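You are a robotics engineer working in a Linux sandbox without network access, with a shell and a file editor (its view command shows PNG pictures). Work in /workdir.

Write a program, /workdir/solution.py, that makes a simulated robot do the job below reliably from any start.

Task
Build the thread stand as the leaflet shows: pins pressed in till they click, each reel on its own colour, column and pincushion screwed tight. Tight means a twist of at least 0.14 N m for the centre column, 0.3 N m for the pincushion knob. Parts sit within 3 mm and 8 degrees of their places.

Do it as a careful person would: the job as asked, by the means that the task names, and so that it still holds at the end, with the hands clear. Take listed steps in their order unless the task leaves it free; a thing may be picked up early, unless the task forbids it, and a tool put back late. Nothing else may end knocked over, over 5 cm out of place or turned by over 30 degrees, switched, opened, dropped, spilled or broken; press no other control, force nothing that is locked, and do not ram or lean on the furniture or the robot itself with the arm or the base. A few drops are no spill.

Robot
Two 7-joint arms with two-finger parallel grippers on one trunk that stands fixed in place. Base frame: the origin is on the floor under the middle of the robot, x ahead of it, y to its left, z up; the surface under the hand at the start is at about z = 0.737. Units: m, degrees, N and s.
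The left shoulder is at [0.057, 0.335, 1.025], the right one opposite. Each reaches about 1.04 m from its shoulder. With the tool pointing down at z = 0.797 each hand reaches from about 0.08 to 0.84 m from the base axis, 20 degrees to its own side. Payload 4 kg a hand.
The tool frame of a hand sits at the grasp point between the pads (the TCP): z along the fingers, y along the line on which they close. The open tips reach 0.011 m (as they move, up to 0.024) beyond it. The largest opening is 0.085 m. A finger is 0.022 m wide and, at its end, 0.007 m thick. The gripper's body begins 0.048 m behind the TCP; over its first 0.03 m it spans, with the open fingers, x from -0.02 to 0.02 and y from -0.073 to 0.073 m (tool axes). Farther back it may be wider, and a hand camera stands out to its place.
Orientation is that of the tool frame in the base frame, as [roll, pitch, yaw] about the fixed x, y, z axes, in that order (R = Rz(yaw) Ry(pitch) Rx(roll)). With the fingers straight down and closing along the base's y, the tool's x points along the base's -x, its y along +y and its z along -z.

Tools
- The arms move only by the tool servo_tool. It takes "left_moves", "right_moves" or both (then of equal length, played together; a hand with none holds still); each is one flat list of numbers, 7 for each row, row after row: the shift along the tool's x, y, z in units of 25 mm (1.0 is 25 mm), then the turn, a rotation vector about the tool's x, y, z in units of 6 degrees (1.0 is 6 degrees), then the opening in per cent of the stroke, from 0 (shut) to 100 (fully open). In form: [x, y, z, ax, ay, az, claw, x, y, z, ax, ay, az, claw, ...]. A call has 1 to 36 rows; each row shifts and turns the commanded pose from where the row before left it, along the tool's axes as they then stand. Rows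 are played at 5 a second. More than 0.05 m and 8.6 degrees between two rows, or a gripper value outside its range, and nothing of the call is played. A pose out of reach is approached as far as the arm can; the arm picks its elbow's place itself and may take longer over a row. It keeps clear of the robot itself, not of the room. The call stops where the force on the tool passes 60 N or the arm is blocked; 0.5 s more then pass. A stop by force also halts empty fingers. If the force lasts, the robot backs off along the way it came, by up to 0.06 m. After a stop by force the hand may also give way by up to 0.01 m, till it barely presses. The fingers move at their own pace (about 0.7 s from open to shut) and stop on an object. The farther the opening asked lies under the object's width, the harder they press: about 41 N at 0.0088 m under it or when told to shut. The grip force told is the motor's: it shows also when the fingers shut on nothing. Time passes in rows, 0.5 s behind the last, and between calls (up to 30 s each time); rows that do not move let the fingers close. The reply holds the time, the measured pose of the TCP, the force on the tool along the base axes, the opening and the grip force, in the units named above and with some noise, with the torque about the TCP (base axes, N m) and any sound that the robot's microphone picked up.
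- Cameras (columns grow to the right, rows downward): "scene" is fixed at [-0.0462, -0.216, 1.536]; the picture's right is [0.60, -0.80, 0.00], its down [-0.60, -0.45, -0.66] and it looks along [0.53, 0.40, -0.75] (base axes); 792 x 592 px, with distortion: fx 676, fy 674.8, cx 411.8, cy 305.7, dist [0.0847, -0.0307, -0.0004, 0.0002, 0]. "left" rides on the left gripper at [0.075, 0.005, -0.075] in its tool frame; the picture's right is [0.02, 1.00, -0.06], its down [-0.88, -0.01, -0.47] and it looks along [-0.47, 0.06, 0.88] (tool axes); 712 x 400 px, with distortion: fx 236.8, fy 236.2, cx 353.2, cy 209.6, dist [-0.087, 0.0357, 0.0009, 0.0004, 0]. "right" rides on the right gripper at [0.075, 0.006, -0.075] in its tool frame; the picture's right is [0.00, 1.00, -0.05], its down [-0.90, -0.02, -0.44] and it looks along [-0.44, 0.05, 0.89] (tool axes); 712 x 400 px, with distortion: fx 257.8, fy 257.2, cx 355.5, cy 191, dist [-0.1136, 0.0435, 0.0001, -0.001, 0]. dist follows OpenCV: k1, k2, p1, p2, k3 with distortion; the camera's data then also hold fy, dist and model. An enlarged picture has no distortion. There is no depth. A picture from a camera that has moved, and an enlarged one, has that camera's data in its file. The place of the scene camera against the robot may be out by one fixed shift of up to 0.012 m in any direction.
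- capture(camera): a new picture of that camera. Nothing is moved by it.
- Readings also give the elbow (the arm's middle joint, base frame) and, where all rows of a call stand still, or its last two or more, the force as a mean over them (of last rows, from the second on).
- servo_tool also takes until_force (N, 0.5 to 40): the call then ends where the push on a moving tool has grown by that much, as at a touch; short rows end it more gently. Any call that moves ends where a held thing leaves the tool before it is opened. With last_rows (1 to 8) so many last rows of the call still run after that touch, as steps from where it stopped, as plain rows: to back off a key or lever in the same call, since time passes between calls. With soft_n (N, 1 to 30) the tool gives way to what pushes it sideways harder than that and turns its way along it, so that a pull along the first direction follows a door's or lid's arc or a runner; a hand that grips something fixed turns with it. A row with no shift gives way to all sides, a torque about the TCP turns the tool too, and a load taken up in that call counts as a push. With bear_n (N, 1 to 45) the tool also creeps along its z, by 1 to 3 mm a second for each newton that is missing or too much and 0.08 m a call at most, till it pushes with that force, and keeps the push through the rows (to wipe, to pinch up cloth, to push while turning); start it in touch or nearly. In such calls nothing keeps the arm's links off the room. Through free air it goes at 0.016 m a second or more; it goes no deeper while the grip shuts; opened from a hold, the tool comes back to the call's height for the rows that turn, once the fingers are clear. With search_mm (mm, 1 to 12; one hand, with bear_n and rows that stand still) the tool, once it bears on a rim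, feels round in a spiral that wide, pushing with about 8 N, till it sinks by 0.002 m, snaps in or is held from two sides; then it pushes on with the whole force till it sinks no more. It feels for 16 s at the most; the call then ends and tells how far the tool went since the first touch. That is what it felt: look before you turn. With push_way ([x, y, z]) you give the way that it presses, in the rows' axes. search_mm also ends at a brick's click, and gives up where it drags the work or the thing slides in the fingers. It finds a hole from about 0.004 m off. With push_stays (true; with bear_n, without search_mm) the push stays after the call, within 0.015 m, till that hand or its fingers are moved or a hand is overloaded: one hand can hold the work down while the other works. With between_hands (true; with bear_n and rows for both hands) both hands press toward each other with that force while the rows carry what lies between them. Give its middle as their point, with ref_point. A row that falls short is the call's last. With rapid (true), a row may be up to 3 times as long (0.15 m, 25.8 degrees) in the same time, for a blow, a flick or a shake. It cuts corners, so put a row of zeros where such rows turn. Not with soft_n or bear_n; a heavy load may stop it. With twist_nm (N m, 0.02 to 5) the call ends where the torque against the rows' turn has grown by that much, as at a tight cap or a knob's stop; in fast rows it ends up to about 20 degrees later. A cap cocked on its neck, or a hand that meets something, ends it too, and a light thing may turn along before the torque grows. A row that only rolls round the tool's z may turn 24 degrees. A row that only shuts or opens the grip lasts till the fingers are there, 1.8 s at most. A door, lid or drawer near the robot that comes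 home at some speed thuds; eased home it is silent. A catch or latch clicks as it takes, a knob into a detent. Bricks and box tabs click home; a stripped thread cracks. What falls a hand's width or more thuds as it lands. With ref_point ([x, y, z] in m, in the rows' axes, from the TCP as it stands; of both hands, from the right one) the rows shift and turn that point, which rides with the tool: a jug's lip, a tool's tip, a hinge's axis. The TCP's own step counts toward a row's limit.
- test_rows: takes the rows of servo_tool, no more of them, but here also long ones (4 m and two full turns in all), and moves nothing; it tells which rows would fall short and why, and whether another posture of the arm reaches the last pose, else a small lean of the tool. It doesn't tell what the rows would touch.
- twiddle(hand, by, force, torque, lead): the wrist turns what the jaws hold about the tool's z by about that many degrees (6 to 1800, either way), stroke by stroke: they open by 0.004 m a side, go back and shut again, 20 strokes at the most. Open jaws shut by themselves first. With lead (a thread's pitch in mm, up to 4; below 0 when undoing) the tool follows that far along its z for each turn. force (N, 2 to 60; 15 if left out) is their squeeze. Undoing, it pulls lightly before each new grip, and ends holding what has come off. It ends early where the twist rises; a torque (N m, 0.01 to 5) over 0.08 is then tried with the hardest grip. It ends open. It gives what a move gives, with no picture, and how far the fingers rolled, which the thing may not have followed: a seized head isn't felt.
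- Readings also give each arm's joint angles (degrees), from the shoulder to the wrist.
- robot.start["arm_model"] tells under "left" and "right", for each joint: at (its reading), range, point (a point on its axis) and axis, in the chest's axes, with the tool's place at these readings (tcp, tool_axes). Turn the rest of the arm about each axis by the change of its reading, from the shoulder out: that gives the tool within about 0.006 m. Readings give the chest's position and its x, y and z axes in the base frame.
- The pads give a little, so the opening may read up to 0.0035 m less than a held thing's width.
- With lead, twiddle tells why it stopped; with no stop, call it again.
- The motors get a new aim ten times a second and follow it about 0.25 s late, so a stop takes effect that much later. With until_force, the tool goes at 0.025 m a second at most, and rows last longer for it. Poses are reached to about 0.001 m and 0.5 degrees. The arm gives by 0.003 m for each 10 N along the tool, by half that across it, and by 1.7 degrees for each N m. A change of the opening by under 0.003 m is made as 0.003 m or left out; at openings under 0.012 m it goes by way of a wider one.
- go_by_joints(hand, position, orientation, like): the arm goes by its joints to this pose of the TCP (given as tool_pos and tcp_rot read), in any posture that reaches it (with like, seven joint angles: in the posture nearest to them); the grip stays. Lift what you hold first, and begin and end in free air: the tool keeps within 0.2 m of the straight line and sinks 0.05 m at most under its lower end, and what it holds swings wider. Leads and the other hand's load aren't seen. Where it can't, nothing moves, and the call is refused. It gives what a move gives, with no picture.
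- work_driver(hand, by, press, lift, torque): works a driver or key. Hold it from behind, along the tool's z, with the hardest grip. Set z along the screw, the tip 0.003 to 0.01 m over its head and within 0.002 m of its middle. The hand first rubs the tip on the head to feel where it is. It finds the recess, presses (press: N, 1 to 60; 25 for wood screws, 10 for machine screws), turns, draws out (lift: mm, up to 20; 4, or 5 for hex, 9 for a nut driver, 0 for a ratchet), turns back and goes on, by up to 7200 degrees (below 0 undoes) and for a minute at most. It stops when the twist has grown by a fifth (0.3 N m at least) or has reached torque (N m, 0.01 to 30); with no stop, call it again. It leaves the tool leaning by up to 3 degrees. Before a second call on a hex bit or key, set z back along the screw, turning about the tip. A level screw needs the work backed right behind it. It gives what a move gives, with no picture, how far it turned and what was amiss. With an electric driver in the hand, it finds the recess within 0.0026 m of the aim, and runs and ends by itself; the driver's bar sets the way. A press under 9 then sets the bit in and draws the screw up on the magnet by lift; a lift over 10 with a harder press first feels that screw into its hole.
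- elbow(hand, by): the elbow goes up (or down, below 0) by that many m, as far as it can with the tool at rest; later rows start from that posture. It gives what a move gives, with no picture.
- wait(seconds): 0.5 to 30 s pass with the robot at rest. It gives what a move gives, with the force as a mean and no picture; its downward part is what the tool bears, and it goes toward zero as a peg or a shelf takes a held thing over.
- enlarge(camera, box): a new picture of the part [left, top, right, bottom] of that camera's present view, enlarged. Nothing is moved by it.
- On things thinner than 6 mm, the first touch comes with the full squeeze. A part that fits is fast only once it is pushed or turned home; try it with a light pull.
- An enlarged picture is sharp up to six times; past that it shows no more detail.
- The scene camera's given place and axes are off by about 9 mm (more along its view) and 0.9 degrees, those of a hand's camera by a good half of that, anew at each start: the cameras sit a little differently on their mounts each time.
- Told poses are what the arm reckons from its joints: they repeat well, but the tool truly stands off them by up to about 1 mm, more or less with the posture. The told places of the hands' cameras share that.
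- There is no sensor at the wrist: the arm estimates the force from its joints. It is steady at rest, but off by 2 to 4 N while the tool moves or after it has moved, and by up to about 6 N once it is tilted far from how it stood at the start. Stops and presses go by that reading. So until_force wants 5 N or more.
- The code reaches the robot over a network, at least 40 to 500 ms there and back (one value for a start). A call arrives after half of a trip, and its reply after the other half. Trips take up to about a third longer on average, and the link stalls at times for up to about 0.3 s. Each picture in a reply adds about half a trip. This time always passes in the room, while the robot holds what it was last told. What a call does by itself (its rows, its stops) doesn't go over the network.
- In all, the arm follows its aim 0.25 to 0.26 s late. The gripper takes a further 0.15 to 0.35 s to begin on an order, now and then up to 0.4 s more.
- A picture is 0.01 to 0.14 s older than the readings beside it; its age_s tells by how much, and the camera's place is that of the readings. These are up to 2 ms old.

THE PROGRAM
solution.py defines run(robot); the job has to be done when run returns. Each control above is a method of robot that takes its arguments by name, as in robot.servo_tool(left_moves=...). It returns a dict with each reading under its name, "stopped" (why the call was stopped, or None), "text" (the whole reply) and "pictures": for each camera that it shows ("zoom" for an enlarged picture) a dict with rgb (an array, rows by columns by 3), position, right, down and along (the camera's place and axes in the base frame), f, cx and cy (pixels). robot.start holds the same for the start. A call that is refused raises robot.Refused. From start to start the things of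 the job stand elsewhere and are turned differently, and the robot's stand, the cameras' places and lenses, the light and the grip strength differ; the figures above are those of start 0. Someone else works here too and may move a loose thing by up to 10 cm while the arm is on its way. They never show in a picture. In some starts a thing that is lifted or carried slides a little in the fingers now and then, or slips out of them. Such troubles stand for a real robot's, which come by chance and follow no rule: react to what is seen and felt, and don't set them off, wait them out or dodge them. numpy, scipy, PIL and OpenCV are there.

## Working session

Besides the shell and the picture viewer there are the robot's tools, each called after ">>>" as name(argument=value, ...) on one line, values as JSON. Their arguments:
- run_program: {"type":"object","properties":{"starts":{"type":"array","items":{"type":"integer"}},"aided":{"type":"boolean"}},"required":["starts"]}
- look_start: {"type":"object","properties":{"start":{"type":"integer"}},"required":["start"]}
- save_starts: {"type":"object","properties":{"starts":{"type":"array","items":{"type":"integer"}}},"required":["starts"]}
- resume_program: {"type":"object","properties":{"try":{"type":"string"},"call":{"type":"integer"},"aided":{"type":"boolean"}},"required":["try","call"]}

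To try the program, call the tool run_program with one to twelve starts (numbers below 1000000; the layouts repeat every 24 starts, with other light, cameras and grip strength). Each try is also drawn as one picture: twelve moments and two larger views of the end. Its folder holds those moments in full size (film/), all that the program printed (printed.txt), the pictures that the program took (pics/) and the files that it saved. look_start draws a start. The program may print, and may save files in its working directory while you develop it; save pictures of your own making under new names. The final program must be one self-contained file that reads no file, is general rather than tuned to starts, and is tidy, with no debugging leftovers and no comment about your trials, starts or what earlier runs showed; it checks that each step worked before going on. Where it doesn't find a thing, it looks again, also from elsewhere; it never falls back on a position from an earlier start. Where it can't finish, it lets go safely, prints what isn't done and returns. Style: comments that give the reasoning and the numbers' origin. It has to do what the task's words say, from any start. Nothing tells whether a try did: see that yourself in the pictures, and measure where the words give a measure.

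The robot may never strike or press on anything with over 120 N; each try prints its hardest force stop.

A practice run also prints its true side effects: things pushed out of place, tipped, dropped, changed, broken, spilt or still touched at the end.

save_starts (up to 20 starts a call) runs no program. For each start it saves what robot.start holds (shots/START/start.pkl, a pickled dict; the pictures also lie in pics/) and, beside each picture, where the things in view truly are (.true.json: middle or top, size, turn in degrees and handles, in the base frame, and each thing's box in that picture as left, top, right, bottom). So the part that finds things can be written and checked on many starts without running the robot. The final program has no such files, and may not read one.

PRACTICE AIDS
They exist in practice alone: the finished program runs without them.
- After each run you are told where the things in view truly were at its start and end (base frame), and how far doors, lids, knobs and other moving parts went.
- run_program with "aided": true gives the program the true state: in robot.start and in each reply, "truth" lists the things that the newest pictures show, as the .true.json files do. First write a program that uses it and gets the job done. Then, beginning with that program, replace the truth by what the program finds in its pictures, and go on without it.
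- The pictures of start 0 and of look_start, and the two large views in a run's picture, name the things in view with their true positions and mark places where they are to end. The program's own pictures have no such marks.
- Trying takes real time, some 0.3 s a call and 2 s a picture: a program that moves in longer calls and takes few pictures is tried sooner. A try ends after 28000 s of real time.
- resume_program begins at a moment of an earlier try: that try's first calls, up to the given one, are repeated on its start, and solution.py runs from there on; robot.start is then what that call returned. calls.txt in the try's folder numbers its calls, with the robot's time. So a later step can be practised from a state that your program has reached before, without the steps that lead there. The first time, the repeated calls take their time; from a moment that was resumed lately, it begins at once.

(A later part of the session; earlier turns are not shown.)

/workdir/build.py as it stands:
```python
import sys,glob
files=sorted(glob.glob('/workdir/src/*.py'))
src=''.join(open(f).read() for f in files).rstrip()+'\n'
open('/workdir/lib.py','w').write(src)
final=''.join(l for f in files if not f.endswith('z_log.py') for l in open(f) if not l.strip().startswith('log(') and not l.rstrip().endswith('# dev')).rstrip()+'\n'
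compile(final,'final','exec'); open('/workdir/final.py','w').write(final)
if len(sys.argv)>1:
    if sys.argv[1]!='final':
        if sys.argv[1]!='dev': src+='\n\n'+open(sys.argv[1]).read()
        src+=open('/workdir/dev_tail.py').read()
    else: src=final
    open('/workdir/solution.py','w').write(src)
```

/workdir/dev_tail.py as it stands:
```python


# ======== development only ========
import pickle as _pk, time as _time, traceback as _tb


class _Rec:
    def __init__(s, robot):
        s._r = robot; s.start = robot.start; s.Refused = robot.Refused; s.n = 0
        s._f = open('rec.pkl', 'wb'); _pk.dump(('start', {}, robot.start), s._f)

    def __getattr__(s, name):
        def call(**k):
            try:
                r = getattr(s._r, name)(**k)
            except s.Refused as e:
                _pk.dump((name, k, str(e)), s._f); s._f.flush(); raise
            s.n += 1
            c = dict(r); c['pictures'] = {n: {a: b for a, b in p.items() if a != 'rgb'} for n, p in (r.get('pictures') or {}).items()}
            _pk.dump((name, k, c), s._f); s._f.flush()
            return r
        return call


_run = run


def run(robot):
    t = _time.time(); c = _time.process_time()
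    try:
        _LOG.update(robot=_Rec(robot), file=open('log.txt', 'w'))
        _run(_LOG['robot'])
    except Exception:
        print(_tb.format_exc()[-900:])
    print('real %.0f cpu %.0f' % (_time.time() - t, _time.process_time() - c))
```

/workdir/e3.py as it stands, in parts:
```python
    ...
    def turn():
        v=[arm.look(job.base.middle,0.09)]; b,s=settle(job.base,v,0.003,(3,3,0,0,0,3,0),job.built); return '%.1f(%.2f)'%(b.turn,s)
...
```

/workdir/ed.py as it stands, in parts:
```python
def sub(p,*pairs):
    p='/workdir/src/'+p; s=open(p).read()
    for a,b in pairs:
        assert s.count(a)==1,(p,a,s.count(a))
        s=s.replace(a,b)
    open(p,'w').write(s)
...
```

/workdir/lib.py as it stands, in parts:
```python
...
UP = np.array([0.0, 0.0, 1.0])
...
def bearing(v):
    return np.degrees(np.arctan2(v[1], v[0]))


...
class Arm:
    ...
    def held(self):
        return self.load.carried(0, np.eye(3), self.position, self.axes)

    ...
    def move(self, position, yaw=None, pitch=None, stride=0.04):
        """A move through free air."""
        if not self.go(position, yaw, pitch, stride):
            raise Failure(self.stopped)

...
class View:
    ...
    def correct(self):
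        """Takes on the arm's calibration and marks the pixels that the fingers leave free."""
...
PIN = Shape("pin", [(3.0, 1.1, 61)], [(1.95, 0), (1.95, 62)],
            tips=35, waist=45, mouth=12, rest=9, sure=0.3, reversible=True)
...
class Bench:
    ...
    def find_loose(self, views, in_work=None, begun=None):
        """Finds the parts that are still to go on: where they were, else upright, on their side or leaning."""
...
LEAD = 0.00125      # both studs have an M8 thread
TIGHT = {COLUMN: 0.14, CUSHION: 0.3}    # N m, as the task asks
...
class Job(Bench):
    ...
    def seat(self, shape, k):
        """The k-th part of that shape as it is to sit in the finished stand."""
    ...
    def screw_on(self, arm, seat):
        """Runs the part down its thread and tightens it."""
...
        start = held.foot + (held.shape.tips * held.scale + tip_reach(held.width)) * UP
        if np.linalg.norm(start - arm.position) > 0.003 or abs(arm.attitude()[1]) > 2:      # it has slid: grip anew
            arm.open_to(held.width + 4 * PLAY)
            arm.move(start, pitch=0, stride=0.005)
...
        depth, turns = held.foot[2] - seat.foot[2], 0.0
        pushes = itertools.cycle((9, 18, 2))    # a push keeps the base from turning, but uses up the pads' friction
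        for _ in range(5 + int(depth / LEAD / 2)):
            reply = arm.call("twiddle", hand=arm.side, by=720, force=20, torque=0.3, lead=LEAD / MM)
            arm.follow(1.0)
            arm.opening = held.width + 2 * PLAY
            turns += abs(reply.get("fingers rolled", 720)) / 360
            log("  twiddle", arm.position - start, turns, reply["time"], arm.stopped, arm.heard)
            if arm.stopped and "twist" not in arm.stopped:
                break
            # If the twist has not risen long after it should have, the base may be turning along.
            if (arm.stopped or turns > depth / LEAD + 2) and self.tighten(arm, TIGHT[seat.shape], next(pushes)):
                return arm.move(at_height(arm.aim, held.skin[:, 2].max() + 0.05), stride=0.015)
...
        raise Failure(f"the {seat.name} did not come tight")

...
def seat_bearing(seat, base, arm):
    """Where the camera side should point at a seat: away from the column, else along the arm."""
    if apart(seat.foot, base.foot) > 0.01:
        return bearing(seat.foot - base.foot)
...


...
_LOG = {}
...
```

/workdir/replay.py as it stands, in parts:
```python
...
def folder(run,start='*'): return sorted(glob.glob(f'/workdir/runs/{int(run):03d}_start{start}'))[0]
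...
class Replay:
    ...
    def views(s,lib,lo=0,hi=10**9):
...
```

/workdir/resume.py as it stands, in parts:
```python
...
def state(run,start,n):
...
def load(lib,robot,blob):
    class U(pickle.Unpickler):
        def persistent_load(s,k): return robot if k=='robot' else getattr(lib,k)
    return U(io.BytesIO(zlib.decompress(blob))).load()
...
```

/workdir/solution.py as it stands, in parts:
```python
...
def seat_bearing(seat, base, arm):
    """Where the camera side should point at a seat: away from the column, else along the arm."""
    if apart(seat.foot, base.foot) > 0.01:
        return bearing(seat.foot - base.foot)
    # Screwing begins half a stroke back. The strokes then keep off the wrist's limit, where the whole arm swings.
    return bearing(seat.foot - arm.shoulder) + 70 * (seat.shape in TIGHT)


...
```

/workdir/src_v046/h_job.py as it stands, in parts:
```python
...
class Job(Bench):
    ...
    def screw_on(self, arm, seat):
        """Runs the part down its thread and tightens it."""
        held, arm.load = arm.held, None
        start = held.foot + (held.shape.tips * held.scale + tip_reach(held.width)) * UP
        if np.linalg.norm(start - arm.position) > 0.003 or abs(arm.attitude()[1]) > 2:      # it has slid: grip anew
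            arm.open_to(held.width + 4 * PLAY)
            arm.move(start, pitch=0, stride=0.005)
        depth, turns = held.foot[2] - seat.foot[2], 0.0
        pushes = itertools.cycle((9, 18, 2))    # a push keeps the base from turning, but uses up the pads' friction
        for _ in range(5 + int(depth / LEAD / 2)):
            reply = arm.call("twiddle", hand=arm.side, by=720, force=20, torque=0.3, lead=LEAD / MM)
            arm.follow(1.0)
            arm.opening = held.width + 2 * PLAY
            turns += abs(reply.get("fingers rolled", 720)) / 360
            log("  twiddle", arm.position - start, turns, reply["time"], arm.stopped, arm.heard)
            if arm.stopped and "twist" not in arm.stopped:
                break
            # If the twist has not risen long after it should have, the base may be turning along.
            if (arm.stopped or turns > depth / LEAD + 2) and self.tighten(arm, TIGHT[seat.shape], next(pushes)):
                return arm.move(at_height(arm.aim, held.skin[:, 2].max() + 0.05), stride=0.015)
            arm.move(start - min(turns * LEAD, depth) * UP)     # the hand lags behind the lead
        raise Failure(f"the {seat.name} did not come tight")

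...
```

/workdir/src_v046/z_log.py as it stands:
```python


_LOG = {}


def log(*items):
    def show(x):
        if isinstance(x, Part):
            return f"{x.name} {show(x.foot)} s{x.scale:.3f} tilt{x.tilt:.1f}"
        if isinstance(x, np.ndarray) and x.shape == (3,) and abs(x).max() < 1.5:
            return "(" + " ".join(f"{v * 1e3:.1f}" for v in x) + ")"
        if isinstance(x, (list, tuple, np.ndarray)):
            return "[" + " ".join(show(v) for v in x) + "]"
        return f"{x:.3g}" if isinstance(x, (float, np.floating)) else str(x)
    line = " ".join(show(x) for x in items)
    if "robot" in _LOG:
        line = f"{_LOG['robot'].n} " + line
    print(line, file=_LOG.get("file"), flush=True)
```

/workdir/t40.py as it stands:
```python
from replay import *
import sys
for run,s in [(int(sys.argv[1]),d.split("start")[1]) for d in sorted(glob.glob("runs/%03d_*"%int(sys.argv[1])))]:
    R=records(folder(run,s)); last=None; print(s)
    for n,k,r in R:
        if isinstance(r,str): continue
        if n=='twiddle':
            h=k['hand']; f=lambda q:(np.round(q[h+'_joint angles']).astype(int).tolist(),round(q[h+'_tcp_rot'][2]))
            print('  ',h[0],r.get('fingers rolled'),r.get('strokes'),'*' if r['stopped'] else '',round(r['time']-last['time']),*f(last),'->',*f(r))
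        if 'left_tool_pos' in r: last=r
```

>>> run_program(starts=[3007,3006,4020], aided=true)

```text
start 3007: the program ran to its end; ended at 385 s after 144 calls; force stops 0; side effects: none; picture: runs/051_start3007/film.png
truly, at the start (base frame, m): thread stand base middle [0.351, -0.114, 0.766], turned -111.0 degrees; orange cotton reel middle [0.414, 0.332, 0.769], turned 15.0 degrees; green cotton reel middle [0.398, 0.071, 0.769], turned -114.0 degrees; blue cotton reel middle [0.359, 0.151, 0.769], turned -96.0 degrees; purple cotton reel middle [0.442, 0.177, 0.769], turned 148.0 degrees; wound bobbin middle [0.324, -0.315, 0.754], turned 116.0 degrees; wound bobbin middle [0.473, -0.262, 0.754], turned 124.0 degrees; wound bobbin middle [0.444, -0.552, 0.746], turned 135.0 degrees; wound bobbin middle [0.281, -0.292, 0.754], turned -60.0 degrees; wound bobbin middle [0.301, -0.472, 0.754], turned 16.0 degrees; bobbin tier middle [0.534, -0.383, 0.762], turned 105.0 degrees; spool pin middle [0.506, 0.109, 0.778], turned -85.0 degrees; spool pin middle [0.504, 0.147, 0.778], turned -38.0 degrees; spool pin middle [0.501, 0.185, 0.778], turned -161.0 degrees; spool pin middle [0.481, 0.214, 0.778], turned 30.0 degrees; spool pin middle [0.497, 0.26, 0.778], turned 104.0 degrees
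truly, at the end (base frame, m): thread stand base middle [0.35, -0.114, 0.766], turned -173.0 degrees; orange cotton reel middle [0.414, 0.332, 0.769], turned 15.0 degrees; yellow cotton reel middle [0.345, 0.21, 0.769], turned -167.0 degrees; green cotton reel middle [0.398, 0.071, 0.769], turned -114.0 degrees; blue cotton reel middle [0.36, 0.151, 0.769], turned -96.0 degrees; purple cotton reel middle [0.442, 0.177, 0.769], turned 148.0 degrees; wound bobbin middle [0.324, -0.315, 0.754], turned 116.0 degrees; wound bobbin middle [0.473, -0.262, 0.754], turned 124.0 degrees; wound bobbin middle [0.444, -0.552, 0.746], turned 135.0 degrees; wound bobbin middle [0.281, -0.292, 0.754], turned -60.0 degrees; wound bobbin middle [0.301, -0.472, 0.754], turned 16.0 degrees; bobbin tier middle [0.534, -0.383, 0.762], turned 105.0 degrees; spool pin middle [0.506, 0.109, 0.778], turned -85.0 degrees; spool pin middle [0.504, 0.147, 0.778], turned -38.0 degrees; spool pin middle [0.502, 0.185, 0.778], turned -161.0 degrees; spool pin middle [0.481, 0.214, 0.778], turned 30.0 degrees
real 506 cpu 32

start 3006: the program ran to its end; ended at 410 s after 170 calls; force stops 0; side effects: none; picture: runs/051_start3006/film.png
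truly, at the start (base frame, m): thread stand base middle [0.594, 0.084, 0.772], turned -124.0 degrees; red cotton reel middle [0.457, 0.193, 0.776], turned 78.0 degrees; orange cotton reel middle [0.641, 0.195, 0.776], turned -139.0 degrees; yellow cotton reel middle [0.453, 0.295, 0.776], turned 132.0 degrees; green cotton reel middle [0.541, 0.213, 0.776], turned -99.0 degrees; blue cotton reel middle [0.553, 0.507, 0.776], turned -146.0 degrees; purple cotton reel middle [0.603, 0.366, 0.776], turned -49.0 degrees; wound bobbin middle [0.36, -0.029, 0.761], turned 144.0 degrees; wound bobbin middle [0.412, -0.268, 0.761], turned 101.0 degrees; wound bobbin middle [0.451, -0.366, 0.752], turned -15.0 degrees; wound bobbin middle [0.451, -0.04, 0.761], turned 170.0 degrees; wound bobbin middle [0.469, -0.173, 0.761], turned 30.0 degrees; bobbin tier middle [0.547, -0.245, 0.768], turned 77.0 degrees; spool pin middle [0.666, 0.227, 0.784], turned 99.0 degrees; spool pin middle [0.684, 0.276, 0.784], turned -55.0 degrees; spool pin middle [0.697, 0.308, 0.784], turned 2.0 degrees
truly, at the end (base frame, m): thread stand base middle [0.596, 0.083, 0.772], turned -130.0 degrees; red cotton reel middle [0.457, 0.193, 0.776], turned 78.0 degrees; orange cotton reel middle [0.641, 0.195, 0.776], turned -139.0 degrees; yellow cotton reel middle [0.453, 0.295, 0.776], turned 132.0 degrees; green cotton reel middle [0.541, 0.213, 0.776], turned -99.0 degrees; blue cotton reel middle [0.553, 0.507, 0.776], turned -146.0 degrees; purple cotton reel middle [0.603, 0.365, 0.776], turned -49.0 degrees; wound bobbin middle [0.36, -0.029, 0.761], turned 144.0 degrees; wound bobbin middle [0.412, -0.268, 0.761], turned 101.0 degrees; wound bobbin middle [0.451, -0.366, 0.752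], turned -15.0 degrees; wound bobbin middle [0.451, -0.04, 0.761], turned 170.0 degrees; wound bobbin middle [0.469, -0.174, 0.761], turned 30.0 degrees; bobbin tier middle [0.547, -0.245, 0.768], turned 77.0 degrees; spool pin middle [0.666, 0.227, 0.784], turned 99.0 degrees; spool pin middle [0.684, 0.276, 0.784], turned -55.0 degrees; spool pin middle [0.697, 0.308, 0.784], turned 2.0 degrees
real 437 cpu 37

start 4020: the program ran to its end; ended at 361 s after 136 calls; force stops 0; side effects: none; picture: runs/051_start4020/film.png
truly, at the start (base frame, m): thread stand base middle [0.474, -0.074, 0.766], turned -73.0 degrees; red cotton reel middle [0.423, 0.252, 0.77], turned 96.0 degrees; orange cotton reel middle [0.295, 0.032, 0.77], turned -96.0 degrees; yellow cotton reel middle [0.305, 0.178, 0.77], turned 104.0 degrees; green cotton reel middle [0.472, 0.044, 0.77], turned 144.0 degrees; blue cotton reel middle [0.311, 0.135, 0.77], turned 65.0 degrees; purple cotton reel middle [0.437, 0.326, 0.77], turned 116.0 degrees; wound bobbin middle [0.356, -0.082, 0.754], turned 28.0 degrees; wound bobbin middle [0.345, -0.478, 0.754], turned 101.0 degrees; wound bobbin middle [0.313, -0.351, 0.754], turned -177.0 degrees; wound bobbin middle [0.454, -0.252, 0.754], turned 75.0 degrees; wound bobbin middle [0.438, -0.446, 0.754], turned -67.0 degrees; bobbin tier middle [0.588, -0.391, 0.762], turned -18.0 degrees; spool pin middle [0.56, 0.098, 0.779], turned -89.0 degrees; spool pin middle [0.559, 0.137, 0.779], turned -73.0 degrees; spool pin middle [0.531, 0.171, 0.779], turned 173.0 degrees
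truly, at the end (base frame, m): thread stand base middle [0.473, -0.072, 0.766], turned -78.0 degrees; red cotton reel middle [0.423, 0.252, 0.77], turned 96.0 degrees; orange cotton reel middle [0.295, 0.032, 0.77], turned -96.0 degrees; yellow cotton reel middle [0.305, 0.178, 0.77], turned 104.0 degrees; green cotton reel middle [0.472, 0.044, 0.77], turned 144.0 degrees; blue cotton reel middle [0.311, 0.135, 0.77], turned 65.0 degrees; purple cotton reel middle [0.437, 0.326, 0.77], turned 116.0 degrees; wound bobbin middle [0.356, -0.082, 0.754], turned 28.0 degrees; wound bobbin middle [0.345, -0.478, 0.754], turned 101.0 degrees; wound bobbin middle [0.313, -0.351, 0.754], turned -177.0 degrees; wound bobbin middle [0.454, -0.252, 0.754], turned 75.0 degrees; wound bobbin middle [0.438, -0.446, 0.754], turned -67.0 degrees; bobbin tier middle [0.588, -0.391, 0.762], turned -18.0 degrees; spool pin middle [0.56, 0.098, 0.779], turned -89.0 degrees; spool pin middle [0.559, 0.137, 0.779], turned -73.0 degrees; spool pin middle [0.531, 0.171, 0.779], turned 173.0 degrees
real 458 cpu 34
```

```bash
cd /workdir && export OMP_NUM_THREADS=1 && sed -i 's/^for run,s in .*/import sys\nfor run,s in [(int(sys.argv[1]),d.split("start")[1]) for d in sorted(glob.glob("runs\/%03d_*"%int(sys.argv[1])))]:/; $d' t40.py && python3 t40.py 51; grep -h 'down\|feel\|twiddle\|tighten\|TROUBLE\|seated' runs/051*/log.txt | cut -c1-100
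```

```text
3006
   l 720.0 5  50 [18, 48, -14, 70, 11, 64, -77] 45 -> [9, 52, -34, 69, 29, 68, 92] -136
   l 720.0 5  61 [9, 52, -34, 69, 29, 68, 92] -136 -> [10, 50, -30, 70, 26, 65, 95] -137
   l 213.0 3 * 29 [11, 51, -30, 69, 26, 67, 95] -137 -> [10, 51, -32, 69, 27, 67, 104] -147
3007
   r 720.0 5  50 [21, 25, -20, 118, 12, 40, 56] 105 -> [60, 25, 31, 120, -19, 40, -92] -75
   r 720.0 6  61 [59, 25, 30, 119, -19, 41, -92] -75 -> [59, 25, 30, 120, -20, 40, -91] -76
   r 328.0 5 * 44 [59, 25, 30, 120, -20, 40, -91] -76 -> [52, 24, 22, 120, -16, 39, -63] -44
4020
   r 720.0 5  50 [31, 35, -2, 94, 2, 51, 67] 100 -> [50, 38, 29, 94, -21, 55, -94] -80
   r 720.0 6  62 [50, 38, 29, 95, -21, 54, -94] -80 -> [50, 38, 28, 95, -20, 52, -95] -81
   r 154.0 4 * 28 [50, 38, 28, 94, -20, 53, -95] -81 -> [37, 36, 8, 94, -4, 50, -38] -9
146   down (0.0 0.3 5.3) stopped in row 8 (le 
147   twiddle (-0.2 -0.1 -2.0) 2 286  
149   twiddle (0.0 0.7 -3.6) 4 348  
151   twiddle (0.5 -1.6 -5.3) 4.59 378 the twist at the wrist rose to the torque asked for 
157   tighten [0.18 0.17 0.57] 0.44 (-0.3 -1.4 -5.1) 
170   seated (-0.0 0.2 -1.0) 0 0.511
116   down (0.2 0.1 5.0) stopped in row 9 (ri 
117   twiddle (-0.2 -0.7 -2.3) 2 243  
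119   twiddle (-1.3 -0.4 -5.3) 4 305  
121   twiddle (-1.2 -0.6 -6.3) 4.91 349 the twist at the wrist rose to the torque asked for 
133   tighten [0.1 0.2 0.31 0.22 0.19 0.29 0.39 0.38 0.41] 0.37 (-0.7 -1.0 -3.9) 
144   seated (-0.0 -0.1 -0.9) 0 0.458
114   down (0.3 -0.2 5.0) stopped in row 10 (r 
115   twiddle (0.1 0.8 -1.5) 2 241  
117   twiddle (-0.3 1.1 -3.9) 4 304  
119   twiddle (-0.5 2.2 -4.4) 4.43 333 the twist at the wrist rose to the torque asked for 
124   tighten [0.34 0.43] 0.36 (-0.1 -0.1 -4.9) 
136   seated (-0.1 -0.1 0.1) -0 0.553
```

```bash
cd /workdir && export OMP_NUM_THREADS=1 && python3 - <<'E'
from ed import *
sub('h_job.py',
('''    return bearing(seat.foot - arm.shoulder) + 70 * (seat.shape in TIGHT)
''','''    return bearing(seat.foot - arm.shoulder) + 90 * (seat.shape in TIGHT)
'''),
('''    # Screwing begins half a stroke back. The strokes then keep off the wrist's limit, where the whole arm swings.
''','''    # A screwing stroke is half a turn. Begun a quarter back, it keeps off the wrist's limit, where the arm swings.
'''),
('''        held, arm.load = arm.held, None
        start = held.foot + (held.shape.tips''','''        held, arm.load, yaw = arm.held, None, seat_bearing(seat, self.base, arm)
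        start = held.foot + (held.shape.tips'''),
('''            arm.move(start, pitch=0, stride=0.005)
''','''            arm.move(start, pitch=0, stride=0.005)
            arm.move(start, yaw)
'''),
('''            arm.move(start - min(turns * LEAD, depth) * UP)     # the hand lags behind the lead
''','''            arm.move(start - min(turns * LEAD, depth) * UP, yaw)    # the hand lags behind the lead
'''))
E
python3 build.py && python3 names.py final.py | tail -4
cat > t41.py <<'E'
import lib,resume,io,sys,numpy as np
from lib import *
from replay import *
for run,start,n in [(48,4023,82),(34,1011,72),(34,1016,82),(34,1021,80),(34,1028,80),(43,2008,75)][int(sys.argv[1])::2]:
    J=resume.load(lib,None,resume.state(run,start,n)); J.mishaps=1
    arms,V=Replay(folder(run,start)).views(lib,0,n+1); V=V[4:]
    for a in J.arms: arms[a.side].mount_error=a.mount_error
    for v in V: v.correct()
    pins=[p for p in J.loose if p.shape is PIN]; J.loose=[p for p in J.loose if p.shape is not PIN]
    lib._LOG['file']=b=io.StringIO()
    J.find_loose(V,PIN)
    new=[p for p in J.loose if p.shape is PIN]
    print(start,[round(min(np.linalg.norm(p.foot-q.foot) for q in new)*1e3,1) for p in pins],[l.split()[-1] for l in b.getvalue().splitlines() if 'collect pin ' in l],flush=True)
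E
(timeout 500 python3 t41.py 0 > /tmp/a.txt 2>&1 & timeout 500 python3 t41.py 1 > /tmp/b.txt 2>&1; wait); cat /tmp/a.txt /tmp/b.txt | sed 's/np.float64//g' | cut -c1-200
```

```text
unused defs {'run'}
unused attrs set()
unknown attrs {'reshape', 'STEP', 'MARGIN', 'THICK', 'append', 'sum'}
long lines []
replay ended: Diverged('call 83: servo_tool vs None')
Traceback (most recent call last):
  File "/workdir/t41.py", line 5, in <module>
    J=resume.load(lib,None,resume.state(run,start,n)); J.mishaps=1
                           ~~~~~~~~~~~~^^^^^^^^^^^^^
  File "/workdir/resume.py", line 18, in state
    b=io.BytesIO(); P(b,4).dump(job); open(f,'wb').write(zlib.compress(b.getvalue()))
                    ~~~~~~~~~~~^^^^^
AttributeError: Can't get local object 'run.<locals>.stop'
1011 [(0.0), (0.1), (0.1), (0.1), (0.0), (0.1)] ['1.59', '1.48', '1.47', '1.37', '1.32', '1.24']
1021 [(0.0), (0.0), (0.0), (0.0), (0.1), (0.1)] ['1.84', '1.63', '1.62', '1.56', '1.46', '1.2']
2008 [(0.0), (0.0), (0.0), (0.0), (0.0), (0.0)] ['1.77', '1.65', '1.64', '1.62', '1.31', '1.31']
```

```bash
cd /workdir && python3 build.py dev && rm -rf src_v052 && cp -r src src_v052
```

```text
(no output)
```

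>>> run_program(starts=[5028,5031,5023,5019,5021,5025,5026,5030,5039,5020], aided=true)

```text
start 5028: the program ran to its end; ended at 1653 s after 827 calls; force stops 0; side effects: none; picture: runs/052_start5028/film.png
truly, at the start (base frame, m): thread stand base middle [0.474, -0.074, 0.766], turned -73.0 degrees; red cotton reel middle [0.423, 0.252, 0.77], turned 96.0 degrees; orange cotton reel middle [0.295, 0.032, 0.77], turned -96.0 degrees; yellow cotton reel middle [0.305, 0.178, 0.77], turned 104.0 degrees; green cotton reel middle [0.472, 0.044, 0.77], turned 144.0 degrees; blue cotton reel middle [0.311, 0.135, 0.77], turned 65.0 degrees; purple cotton reel middle [0.437, 0.326, 0.77], turned 116.0 degrees; wound bobbin middle [0.356, -0.082, 0.754], turned 28.0 degrees; wound bobbin middle [0.345, -0.478, 0.754], turned 101.0 degrees; wound bobbin middle [0.313, -0.351, 0.754], turned -177.0 degrees; wound bobbin middle [0.454, -0.252, 0.754], turned 75.0 degrees; wound bobbin middle [0.438, -0.446, 0.754], turned -67.0 degrees; bobbin tier middle [0.588, -0.391, 0.762], turned -18.0 degrees; spool pin middle [0.56, 0.098, 0.779], turned -89.0 degrees; spool pin middle [0.559, 0.137, 0.779], turned -73.0 degrees; spool pin middle [0.531, 0.171, 0.779], turned 173.0 degrees
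truly, at the end (base frame, m): thread stand base middle [0.474, -0.074, 0.766], turned -74.0 degrees; red cotton reel middle [0.413, -0.092, 0.794], turned 86.0 degrees; orange cotton reel middle [0.458, -0.135, 0.794], turned -105.0 degrees; yellow cotton reel middle [0.518, -0.117, 0.794], turned 120.0 degrees; green cotton reel middle [0.534, -0.056, 0.794], turned 87.0 degrees; blue cotton reel middle [0.489, -0.013, 0.794], turned 60.0 degrees; purple cotton reel middle [0.428, -0.03, 0.794], turned 72.0 degrees; wound bobbin middle [0.44, -0.084, 0.869], turned 25.0 degrees; wound bobbin middle [0.508, -0.084, 0.869], turned 103.0 degrees; wound bobbin middle [0.474, -0.109, 0.869], turned -167.0 degrees; wound bobbin middle [0.453, -0.044, 0.869], turned 67.0 degrees; wound bobbin middle [0.495, -0.044, 0.869], turned -44.0 degrees; bobbin tier middle [0.474, -0.073, 0.87], turned 0.0 degrees; spool pin middle [0.428, -0.03, 0.791], turned -113.0 degrees; spool pin middle [0.489, -0.013, 0.791], turned -79.0 degrees; spool pin middle [0.458, -0.135, 0.791], turned 169.0 degrees
real 2872 cpu 101

start 5031: the program ran to its end; ended at 2348 s after 1084 calls; force stops 0; side effects: none; picture: runs/052_start5031/film.png
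truly, at the start (base frame, m): thread stand base middle [0.532, 0.171, 0.757], turned -92.0 degrees; red cotton reel middle [0.523, 0.565, 0.76], turned 89.0 degrees; orange cotton reel middle [0.508, 0.635, 0.752], turned -154.0 degrees; yellow cotton reel middle [0.374, 0.436, 0.76], turned -4.0 degrees; green cotton reel middle [0.517, 0.32, 0.76], turned -146.0 degrees; blue cotton reel middle [0.408, 0.531, 0.76], turned 23.0 degrees; purple cotton reel middle [0.373, 0.359, 0.76], turned -86.0 degrees; wound bobbin middle [0.473, -0.234, 0.745], turned 33.0 degrees; wound bobbin middle [0.326, 0.12, 0.745], turned 109.0 degrees; wound bobbin middle [0.292, 0.071, 0.74], turned -108.0 degrees; wound bobbin middle [0.347, 0.285, 0.745], turned -52.0 degrees; wound bobbin middle [0.271, -0.077, 0.74], turned -105.0 degrees; bobbin tier middle [0.615, -0.202, 0.753], turned 92.0 degrees; spool pin middle [0.613, 0.328, 0.769], turned 96.0 degrees; spool pin middle [0.619, 0.366, 0.769], turned -94.0 degrees; spool pin middle [0.624, 0.404, 0.769], turned 33.0 degrees
truly, at the end (base frame, m): thread stand base middle [0.532, 0.172, 0.757], turned -103.0 degrees; red cotton reel middle [0.471, 0.185, 0.783], turned 37.0 degrees; orange cotton reel middle [0.489, 0.127, 0.783], turned -170.0 degrees; yellow cotton reel middle [0.55, 0.113, 0.783], turned -7.0 degrees; green cotton reel middle [0.592, 0.158, 0.783], turned -152.0 degrees; blue cotton reel middle [0.574, 0.218, 0.783], turned 17.0 degrees; purple cotton reel middle [0.514, 0.23, 0.783], turned -91.0 degrees; wound bobbin middle [0.555, 0.146, 0.857], turned 33.0 degrees; wound bobbin middle [0.514, 0.143, 0.857], turned 119.0 degrees; wound bobbin middle [0.529, 0.208, 0.857], turned -95.0 degrees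; wound bobbin middle [0.498, 0.181, 0.857], turned -66.0 degrees; wound bobbin middle [0.565, 0.187, 0.857], turned -171.0 degrees; bobbin tier middle [0.532, 0.173, 0.858], turned 113.0 degrees; spool pin middle [0.472, 0.186, 0.78], turned 55.0 degrees; spool pin middle [0.49, 0.127, 0.781], turned -98.0 degrees; spool pin middle [0.55, 0.113, 0.781], turned 27.0 degrees
real 3153 cpu 158

start 5023: the program ran to its end; ended at 2139 s after 996 calls; force stops 0; side effects: none; picture: runs/052_start5023/film.png
truly, at the start (base frame, m): thread stand base middle [0.351, -0.114, 0.766], turned -111.0 degrees; red cotton reel middle [0.269, 0.185, 0.769], turned -90.0 degrees; orange cotton reel middle [0.414, 0.332, 0.769], turned 15.0 degrees; yellow cotton reel middle [0.345, 0.21, 0.769], turned -167.0 degrees; green cotton reel middle [0.398, 0.071, 0.769], turned -114.0 degrees; blue cotton reel middle [0.359, 0.151, 0.769], turned -96.0 degrees; purple cotton reel middle [0.442, 0.177, 0.769], turned 148.0 degrees; wound bobbin middle [0.324, -0.315, 0.754], turned 116.0 degrees; wound bobbin middle [0.473, -0.262, 0.754], turned 124.0 degrees; wound bobbin middle [0.444, -0.552, 0.746], turned 135.0 degrees; wound bobbin middle [0.281, -0.292, 0.754], turned -60.0 degrees; wound bobbin middle [0.301, -0.472, 0.754], turned 16.0 degrees; bobbin tier middle [0.534, -0.383, 0.762], turned 105.0 degrees; spool pin middle [0.506, 0.109, 0.778], turned -85.0 degrees; spool pin middle [0.504, 0.147, 0.778], turned -38.0 degrees; spool pin middle [0.501, 0.185, 0.778], turned -161.0 degrees
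truly, at the end (base frame, m): thread stand base middle [0.35, -0.114, 0.766], turned -113.0 degrees; red cotton reel middle [0.295, -0.09, 0.792], turned -101.0 degrees; orange cotton reel middle [0.302, -0.15, 0.792], turned 14.0 degrees; yellow cotton reel middle [0.357, -0.173, 0.792], turned -168.0 degrees; green cotton reel middle [0.405, -0.137, 0.792], turned -115.0 degrees; blue cotton reel middle [0.398, -0.078, 0.792], turned -50.0 degrees; purple cotton reel middle [0.342, -0.054, 0.792], turned 146.0 degrees; wound bobbin middle [0.318, -0.1, 0.865], turned 115.0 degrees; wound bobbin middle [0.368, -0.143, 0.865], turned 138.0 degrees; wound bobbin middle [0.384, -0.106, 0.865], turned 158.0 degrees; wound bobbin middle [0.353, -0.079, 0.865], turned -47.0 degrees; wound bobbin middle [0.327, -0.139, 0.865], turned 32.0 degrees; bobbin tier middle [0.35, -0.113, 0.865], turned 103.0 degrees; spool pin middle [0.343, -0.054, 0.789], turned -93.0 degrees; spool pin middle [0.398, -0.077, 0.789], turned -61.0 degrees; spool pin middle [0.406, -0.137, 0.789], turned 178.0 degrees
real 3142 cpu 117

start 5019: the program ran to its end; ended at 1937 s after 964 calls; force stops 0; side effects: none; picture: runs/052_start5019/film.png
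truly, at the start (base frame, m): thread stand base middle [0.462, 0.291, 0.758], turned -80.0 degrees; red cotton reel middle [0.48, 0.449, 0.762], turned -153.0 degrees; orange cotton reel middle [0.341, 0.58, 0.762], turned -140.0 degrees; yellow cotton reel middle [0.341, 0.651, 0.762], turned 10.0 degrees; green cotton reel middle [0.305, 0.675, 0.762], turned -137.0 degrees; blue cotton reel middle [0.379, 0.415, 0.762], turned -61.0 degrees; purple cotton reel middle [0.265, 0.48, 0.762], turned -49.0 degrees; wound bobbin middle [0.407, 0.005, 0.746], turned 172.0 degrees; wound bobbin middle [0.391, 0.109, 0.746], turned -56.0 degrees; wound bobbin middle [0.27, 0.24, 0.746], turned 70.0 degrees; wound bobbin middle [0.299, 0.381, 0.746], turned 18.0 degrees; wound bobbin middle [0.353, -0.061, 0.746], turned 166.0 degrees; bobbin tier middle [0.543, -0.068, 0.754], turned 162.0 degrees; spool pin middle [0.518, 0.475, 0.77], turned 93.0 degrees; spool pin middle [0.493, 0.52, 0.77], turned 6.0 degrees; spool pin middle [0.51, 0.552, 0.77], turned -158.0 degrees
truly, at the end (base frame, m): thread stand base middle [0.458, 0.293, 0.758], turned -98.0 degrees; red cotton reel middle [0.396, 0.301, 0.785], turned -100.0 degrees; orange cotton reel middle [0.419, 0.243, 0.785], turned -147.0 degrees; yellow cotton reel middle [0.481, 0.235, 0.785], turned -5.0 degrees; green cotton reel middle [0.52, 0.284, 0.785], turned -133.0 degrees; blue cotton reel middle [0.496, 0.342, 0.785], turned -57.0 degrees; purple cotton reel middle [0.434, 0.35, 0.785], turned -45.0 degrees; wound bobbin middle [0.441, 0.261, 0.86], turned -176.0 degrees; wound bobbin middle [0.422, 0.298, 0.86], turned -23.0 degrees; wound bobbin middle [0.489, 0.309, 0.86], turned 78.0 degrees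; wound bobbin middle [0.452, 0.328, 0.86], turned 7.0 degrees; wound bobbin middle [0.483, 0.267, 0.86], turned -172.0 degrees; bobbin tier middle [0.457, 0.292, 0.86], turned -171.0 degrees; spool pin middle [0.396, 0.301, 0.782], turned 23.0 degrees; spool pin middle [0.42, 0.243, 0.782], turned 9.0 degrees; spool pin middle [0.481, 0.235, 0.782], turned -154.0 degrees
real 2837 cpu 115

start 5021: the program ran to its end; ended at 1646 s after 862 calls; force stops 0; side effects: none; picture: runs/052_start5021/film.png
truly, at the start (base frame, m): thread stand base middle [0.569, 0.125, 0.769], turned -97.0 degrees; red cotton reel middle [0.408, 0.242, 0.773], turned 18.0 degrees; orange cotton reel middle [0.524, 0.252, 0.773], turned 13.0 degrees; yellow cotton reel middle [0.575, 0.422, 0.773], turned -99.0 degrees; green cotton reel middle [0.387, 0.203, 0.773], turned 162.0 degrees; blue cotton reel middle [0.618, 0.478, 0.773], turned 6.0 degrees; purple cotton reel middle [0.457, 0.386, 0.773], turned 148.0 degrees; wound bobbin middle [0.36, 0.098, 0.758], turned 89.0 degrees; wound bobbin middle [0.48, 0.002, 0.758], turned 137.0 degrees; wound bobbin middle [0.339, -0.112, 0.758], turned -6.0 degrees; wound bobbin middle [0.4, 0.01, 0.758], turned -85.0 degrees; wound bobbin middle [0.534, -0.064, 0.758], turned -112.0 degrees; bobbin tier middle [0.541, -0.248, 0.766], turned 91.0 degrees; spool pin middle [0.677, 0.266, 0.782], turned 138.0 degrees; spool pin middle [0.7, 0.282, 0.782], turned 79.0 degrees; spool pin middle [0.677, 0.345, 0.782], turned -103.0 degrees
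truly, at the end (base frame, m): thread stand base middle [0.569, 0.125, 0.769], turned -104.0 degrees; red cotton reel middle [0.509, 0.139, 0.796], turned -27.0 degrees; orange cotton reel middle [0.527, 0.08, 0.796], turned 9.0 degrees; yellow cotton reel middle [0.587, 0.066, 0.796], turned -104.0 degrees; green cotton reel middle [0.628, 0.111, 0.796], turned 157.0 degrees; blue cotton reel middle [0.611, 0.169, 0.796], turned 1.0 degrees; purple cotton reel middle [0.552, 0.183, 0.796], turned 142.0 degrees; wound bobbin middle [0.55, 0.095, 0.87], turned 100.0 degrees; wound bobbin middle [0.601, 0.139, 0.87], turned 160.0 degrees; wound bobbin middle [0.534, 0.133, 0.87], turned -8.0 degrees; wound bobbin middle [0.591, 0.099, 0.87], turned -71.0 degrees; wound bobbin middle [0.565, 0.16, 0.87], turned -105.0 degrees; bobbin tier middle [0.569, 0.125, 0.87], turned 113.0 degrees; spool pin middle [0.527, 0.081, 0.793], turned 133.0 degrees; spool pin middle [0.629, 0.111, 0.793], turned 74.0 degrees; spool pin middle [0.509, 0.139, 0.793], turned -129.0 degrees
real 2538 cpu 101

start 5025: the program ran to its end; ended at 1707 s after 920 calls; force stops 0; side effects: none; picture: runs/052_start5025/film.png
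truly, at the start (base frame, m): thread stand base middle [0.391, 0.025, 0.775], turned 164.0 degrees; red cotton reel middle [0.307, 0.422, 0.779], turned 87.0 degrees; orange cotton reel middle [0.448, 0.243, 0.779], turned -156.0 degrees; yellow cotton reel middle [0.294, 0.268, 0.779], turned 149.0 degrees; green cotton reel middle [0.439, 0.4, 0.779], turned -161.0 degrees; blue cotton reel middle [0.408, 0.207, 0.779], turned 14.0 degrees; purple cotton reel middle [0.289, 0.16, 0.779], turned 151.0 degrees; wound bobbin middle [0.287, -0.325, 0.763], turned -179.0 degrees; wound bobbin middle [0.228, -0.02, 0.754], turned 31.0 degrees; wound bobbin middle [0.328, -0.403, 0.763], turned 44.0 degrees; wound bobbin middle [0.25, -0.184, 0.763], turned 149.0 degrees; wound bobbin middle [0.394, -0.124, 0.763], turned 120.0 degrees; bobbin tier middle [0.497, -0.251, 0.771], turned -64.0 degrees; spool pin middle [0.509, 0.214, 0.787], turned 63.0 degrees; spool pin middle [0.528, 0.233, 0.787], turned -135.0 degrees; spool pin middle [0.53, 0.271, 0.787], turned -93.0 degrees
truly, at the end (base frame, m): thread stand base middle [0.39, 0.026, 0.775], turned 164.0 degrees; red cotton reel middle [0.408, 0.084, 0.802], turned 91.0 degrees; orange cotton reel middle [0.347, 0.07, 0.802], turned -121.0 degrees; yellow cotton reel middle [0.331, 0.011, 0.802], turned 157.0 degrees; green cotton reel middle [0.373, -0.033, 0.802], turned -156.0 degrees; blue cotton reel middle [0.433, -0.019, 0.802], turned 20.0 degrees; purple cotton reel middle [0.45, 0.04, 0.802], turned 156.0 degrees; wound bobbin middle [0.425, 0.026, 0.876], turned -179.0 degrees; wound bobbin middle [0.401, -0.008, 0.876], turned -30.0 degrees; wound bobbin middle [0.4, 0.059, 0.876], turned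 49.0 degrees; wound bobbin middle [0.362, 0.004, 0.876], turned 162.0 degrees; wound bobbin middle [0.361, 0.046, 0.876], turned 131.0 degrees; bobbin tier middle [0.39, 0.026, 0.876], turned -53.0 degrees; spool pin middle [0.33, 0.011, 0.799], turned 29.0 degrees; spool pin middle [0.433, -0.019, 0.799], turned -130.0 degrees; spool pin middle [0.373, -0.033, 0.799], turned -88.0 degrees
real 2637 cpu 108

start 5026: the program ran to its end; ended at 1923 s after 924 calls; force stops 0; side effects: none; picture: runs/052_start5026/film.png
truly, at the start (base frame, m): thread stand base middle [0.4, -0.008, 0.773], turned 65.0 degrees; red cotton reel middle [0.294, 0.239, 0.777], turned 92.0 degrees; orange cotton reel middle [0.417, 0.374, 0.777], turned 47.0 degrees; yellow cotton reel middle [0.364, 0.256, 0.777], turned 59.0 degrees; green cotton reel middle [0.304, 0.366, 0.777], turned 55.0 degrees; blue cotton reel middle [0.38, 0.166, 0.777], turned -75.0 degrees; purple cotton reel middle [0.265, 0.342, 0.777], turned -176.0 degrees; wound bobbin middle [0.456, -0.154, 0.761], turned -54.0 degrees; wound bobbin middle [0.306, -0.234, 0.761], turned 119.0 degrees; wound bobbin middle [0.322, -0.527, 0.752], turned -117.0 degrees; wound bobbin middle [0.41, -0.364, 0.761], turned 55.0 degrees; wound bobbin middle [0.316, -0.342, 0.761], turned -157.0 degrees; bobbin tier middle [0.582, -0.281, 0.769], turned -143.0 degrees; spool pin middle [0.512, 0.153, 0.785], turned 124.0 degrees; spool pin middle [0.532, 0.187, 0.785], turned 89.0 degrees; spool pin middle [0.549, 0.219, 0.785], turned -109.0 degrees
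truly, at the end (base frame, m): thread stand base middle [0.4, -0.008, 0.773], turned 54.0 degrees; red cotton reel middle [0.451, -0.045, 0.8], turned 97.0 degrees; orange cotton reel middle [0.457, 0.017, 0.8], turned 52.0 degrees; yellow cotton reel middle [0.407, 0.053, 0.8], turned 64.0 degrees; green cotton reel middle [0.35, 0.028, 0.8], turned 1.0 degrees; blue cotton reel middle [0.343, -0.034, 0.8], turned -71.0 degrees; purple cotton reel middle [0.393, -0.07, 0.8], turned 179.0 degrees; wound bobbin middle [0.365, -0.01, 0.875], turned -40.0 degrees; wound bobbin middle [0.391, -0.043, 0.875], turned 118.0 degrees; wound bobbin middle [0.389, 0.025, 0.875], turned -91.0 degrees; wound bobbin middle [0.429, 0.013, 0.875], turned 66.0 degrees; wound bobbin middle [0.43, -0.029, 0.875], turned -161.0 degrees; bobbin tier middle [0.4, -0.008, 0.875], turned -161.0 degrees; spool pin middle [0.35, 0.028, 0.797], turned 79.0 degrees; spool pin middle [0.343, -0.034, 0.797], turned 69.0 degrees; spool pin middle [0.394, -0.07, 0.797], turned -106.0 degrees
real 2808 cpu 118

start 5030: the program ran to its end; ended at 1807 s after 1033 calls; force stops 0; side effects: none; picture: runs/052_start5030/film.png
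truly, at the start (base frame, m): thread stand base middle [0.432, -0.002, 0.76], turned -66.0 degrees; red cotton reel middle [0.422, 0.371, 0.764], turned 81.0 degrees; orange cotton reel middle [0.289, 0.252, 0.764], turned -102.0 degrees; yellow cotton reel middle [0.368, 0.308, 0.764], turned -55.0 degrees; green cotton reel middle [0.31, 0.016, 0.764], turned -75.0 degrees; blue cotton reel middle [0.328, 0.365, 0.764], turned 51.0 degrees; purple cotton reel middle [0.274, 0.115, 0.764], turned -147.0 degrees; wound bobbin middle [0.384, -0.405, 0.748], turned 84.0 degrees; wound bobbin middle [0.312, -0.112, 0.748], turned -126.0 degrees; wound bobbin middle [0.273, -0.107, 0.748], turned 22.0 degrees; wound bobbin middle [0.422, -0.457, 0.748], turned 154.0 degrees; wound bobbin middle [0.35, -0.313, 0.748], turned -98.0 degrees; bobbin tier middle [0.523, -0.353, 0.756], turned -68.0 degrees; spool pin middle [0.538, 0.15, 0.773], turned 115.0 degrees; spool pin middle [0.539, 0.189, 0.773], turned -92.0 degrees; spool pin middle [0.54, 0.227, 0.773], turned -23.0 degrees
truly, at the end (base frame, m): thread stand base middle [0.431, -0.001, 0.76], turned -70.0 degrees; red cotton reel middle [0.373, -0.022, 0.787], turned 79.0 degrees; orange cotton reel middle [0.42, -0.061, 0.787], turned -132.0 degrees; yellow cotton reel middle [0.478, -0.04, 0.787], turned -55.0 degrees; green cotton reel middle [0.488, 0.02, 0.787], turned -75.0 degrees; blue cotton reel middle [0.442, 0.059, 0.787], turned 50.0 degrees; purple cotton reel middle [0.384, 0.038, 0.787], turned -148.0 degrees; wound bobbin middle [0.465, -0.01, 0.861], turned 96.0 degrees; wound bobbin middle [0.409, 0.026, 0.861], turned -127.0 degrees; wound bobbin middle [0.399, -0.014, 0.861],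 turned 26.0 degrees; wound bobbin middle [0.45, 0.028, 0.861], turned 162.0 degrees; wound bobbin middle [0.434, -0.036, 0.861], turned -85.0 degrees; bobbin tier middle [0.431, -0.001, 0.861], turned -68.0 degrees; spool pin middle [0.373, -0.022, 0.784], turned 125.0 degrees; spool pin middle [0.384, 0.039, 0.784], turned -122.0 degrees; spool pin middle [0.442, 0.059, 0.784], turned -23.0 degrees
real 2591 cpu 119

start 5039: the program ran to its end; ended at 1967 s after 1095 calls; force stops 0; side effects: none; picture: runs/052_start5039/film.png
truly, at the start (base frame, m): thread stand base middle [0.57, 0.031, 0.757], turned -103.0 degrees; red cotton reel middle [0.46, 0.094, 0.761], turned 61.0 degrees; orange cotton reel middle [0.532, 0.567, 0.752], turned 10.0 degrees; yellow cotton reel middle [0.569, 0.478, 0.761], turned -14.0 degrees; green cotton reel middle [0.439, 0.269, 0.761], turned 159.0 degrees; blue cotton reel middle [0.454, 0.449, 0.761], turned -5.0 degrees; purple cotton reel middle [0.554, 0.229, 0.761], turned -126.0 degrees; wound bobbin middle [0.315, -0.266, 0.745], turned -157.0 degrees; wound bobbin middle [0.492, -0.067, 0.745], turned 53.0 degrees; wound bobbin middle [0.445, 0.04, 0.745], turned -34.0 degrees; wound bobbin middle [0.462, 0.163, 0.745], turned -74.0 degrees; wound bobbin middle [0.506, -0.176, 0.745], turned 82.0 degrees; bobbin tier middle [0.616, -0.288, 0.753], turned -98.0 degrees; spool pin middle [0.652, 0.216, 0.77], turned 62.0 degrees; spool pin middle [0.659, 0.268, 0.77], turned -51.0 degrees; spool pin middle [0.669, 0.294, 0.77], turned 174.0 degrees
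truly, at the end (base frame, m): thread stand base middle [0.57, 0.032, 0.757], turned -108.0 degrees; red cotton reel middle [0.51, 0.051, 0.784], turned 60.0 degrees; orange cotton reel middle [0.523, -0.011, 0.784], turned 1.0 degrees; yellow cotton reel middle [0.583, -0.029, 0.784], turned -10.0 degrees; green cotton reel middle [0.629, 0.013, 0.784], turned 158.0 degrees; blue cotton reel middle [0.617, 0.073, 0.784], turned -4.0 degrees; purple cotton reel middle [0.557, 0.093, 0.784], turned -126.0 degrees; wound bobbin middle [0.535, 0.044, 0.86], turned -118.0 degrees; wound bobbin middle [0.604, 0.043, 0.86], turned -176.0 degrees; wound bobbin middle [0.57, 0.068, 0.86], turned -95.0 degrees; wound bobbin middle [0.548, 0.003, 0.86], turned -60.0 degrees; wound bobbin middle [0.59, 0.003, 0.86], turned 91.0 degrees; bobbin tier middle [0.569, 0.032, 0.86], turned -108.0 degrees; spool pin middle [0.51, 0.051, 0.781], turned 41.0 degrees; spool pin middle [0.583, -0.03, 0.781], turned -32.0 degrees; spool pin middle [0.63, 0.012, 0.781], turned 153.0 degrees
real 2827 cpu 173

start 5020: the program ran to its end; ended at 1481 s after 827 calls; force stops 0; side effects: none; picture: runs/052_start5020/film.png
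truly, at the start (base frame, m): thread stand base middle [0.441, 0.064, 0.774], turned -78.0 degrees; red cotton reel middle [0.288, 0.064, 0.778], turned -161.0 degrees; orange cotton reel middle [0.424, 0.255, 0.778], turned -67.0 degrees; yellow cotton reel middle [0.325, 0.303, 0.778], turned 1.0 degrees; green cotton reel middle [0.279, 0.37, 0.778], turned 11.0 degrees; blue cotton reel middle [0.345, 0.425, 0.778], turned 33.0 degrees; purple cotton reel middle [0.286, 0.217, 0.778], turned -137.0 degrees; wound bobbin middle [0.296, -0.078, 0.762], turned 69.0 degrees; wound bobbin middle [0.238, -0.129, 0.753], turned 157.0 degrees; wound bobbin middle [0.379, -0.311, 0.762], turned 79.0 degrees; wound bobbin middle [0.319, -0.052, 0.762], turned 102.0 degrees; wound bobbin middle [0.426, -0.22, 0.762], turned -176.0 degrees; bobbin tier middle [0.51, -0.274, 0.77], turned 160.0 degrees; spool pin middle [0.535, 0.218, 0.787], turned -103.0 degrees; spool pin middle [0.537, 0.257, 0.787], turned 93.0 degrees; spool pin middle [0.52, 0.289, 0.787], turned 13.0 degrees
truly, at the end (base frame, m): thread stand base middle [0.44, 0.064, 0.774], turned -79.0 degrees; red cotton reel middle [0.38, 0.052, 0.801], turned -162.0 degrees; orange cotton reel middle [0.421, 0.005, 0.801], turned -77.0 degrees; yellow cotton reel middle [0.482, 0.017, 0.801], turned 0.0 degrees; blue cotton reel middle [0.46, 0.122, 0.801], turned 33.0 degrees; purple cotton reel middle [0.4, 0.11, 0.801], turned -142.0 degrees; wound bobbin middle [0.473, 0.049, 0.876], turned 6.0 degrees; wound bobbin middle [0.424, 0.096, 0.876], turned 97.0 degrees; wound bobbin middle [0.406, 0.059, 0.876], turned 114.0 degrees; wound bobbin middle [0.466, 0.091, 0.876], turned 124.0 degrees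; wound bobbin middle [0.436, 0.03, 0.876], turned -158.0 degrees; bobbin tier middle [0.441, 0.065, 0.876], turned 136.0 degrees; spool pin middle [0.399, 0.111, 0.798], turned -107.0 degrees; spool pin middle [0.501, 0.076, 0.798], turned 92.0 degrees; spool pin middle [0.421, 0.005, 0.798], turned 1.0 degrees; spool pin middle [0.481, 0.017, 0.798], turned 111.0 degrees
real 2375 cpu 96
```

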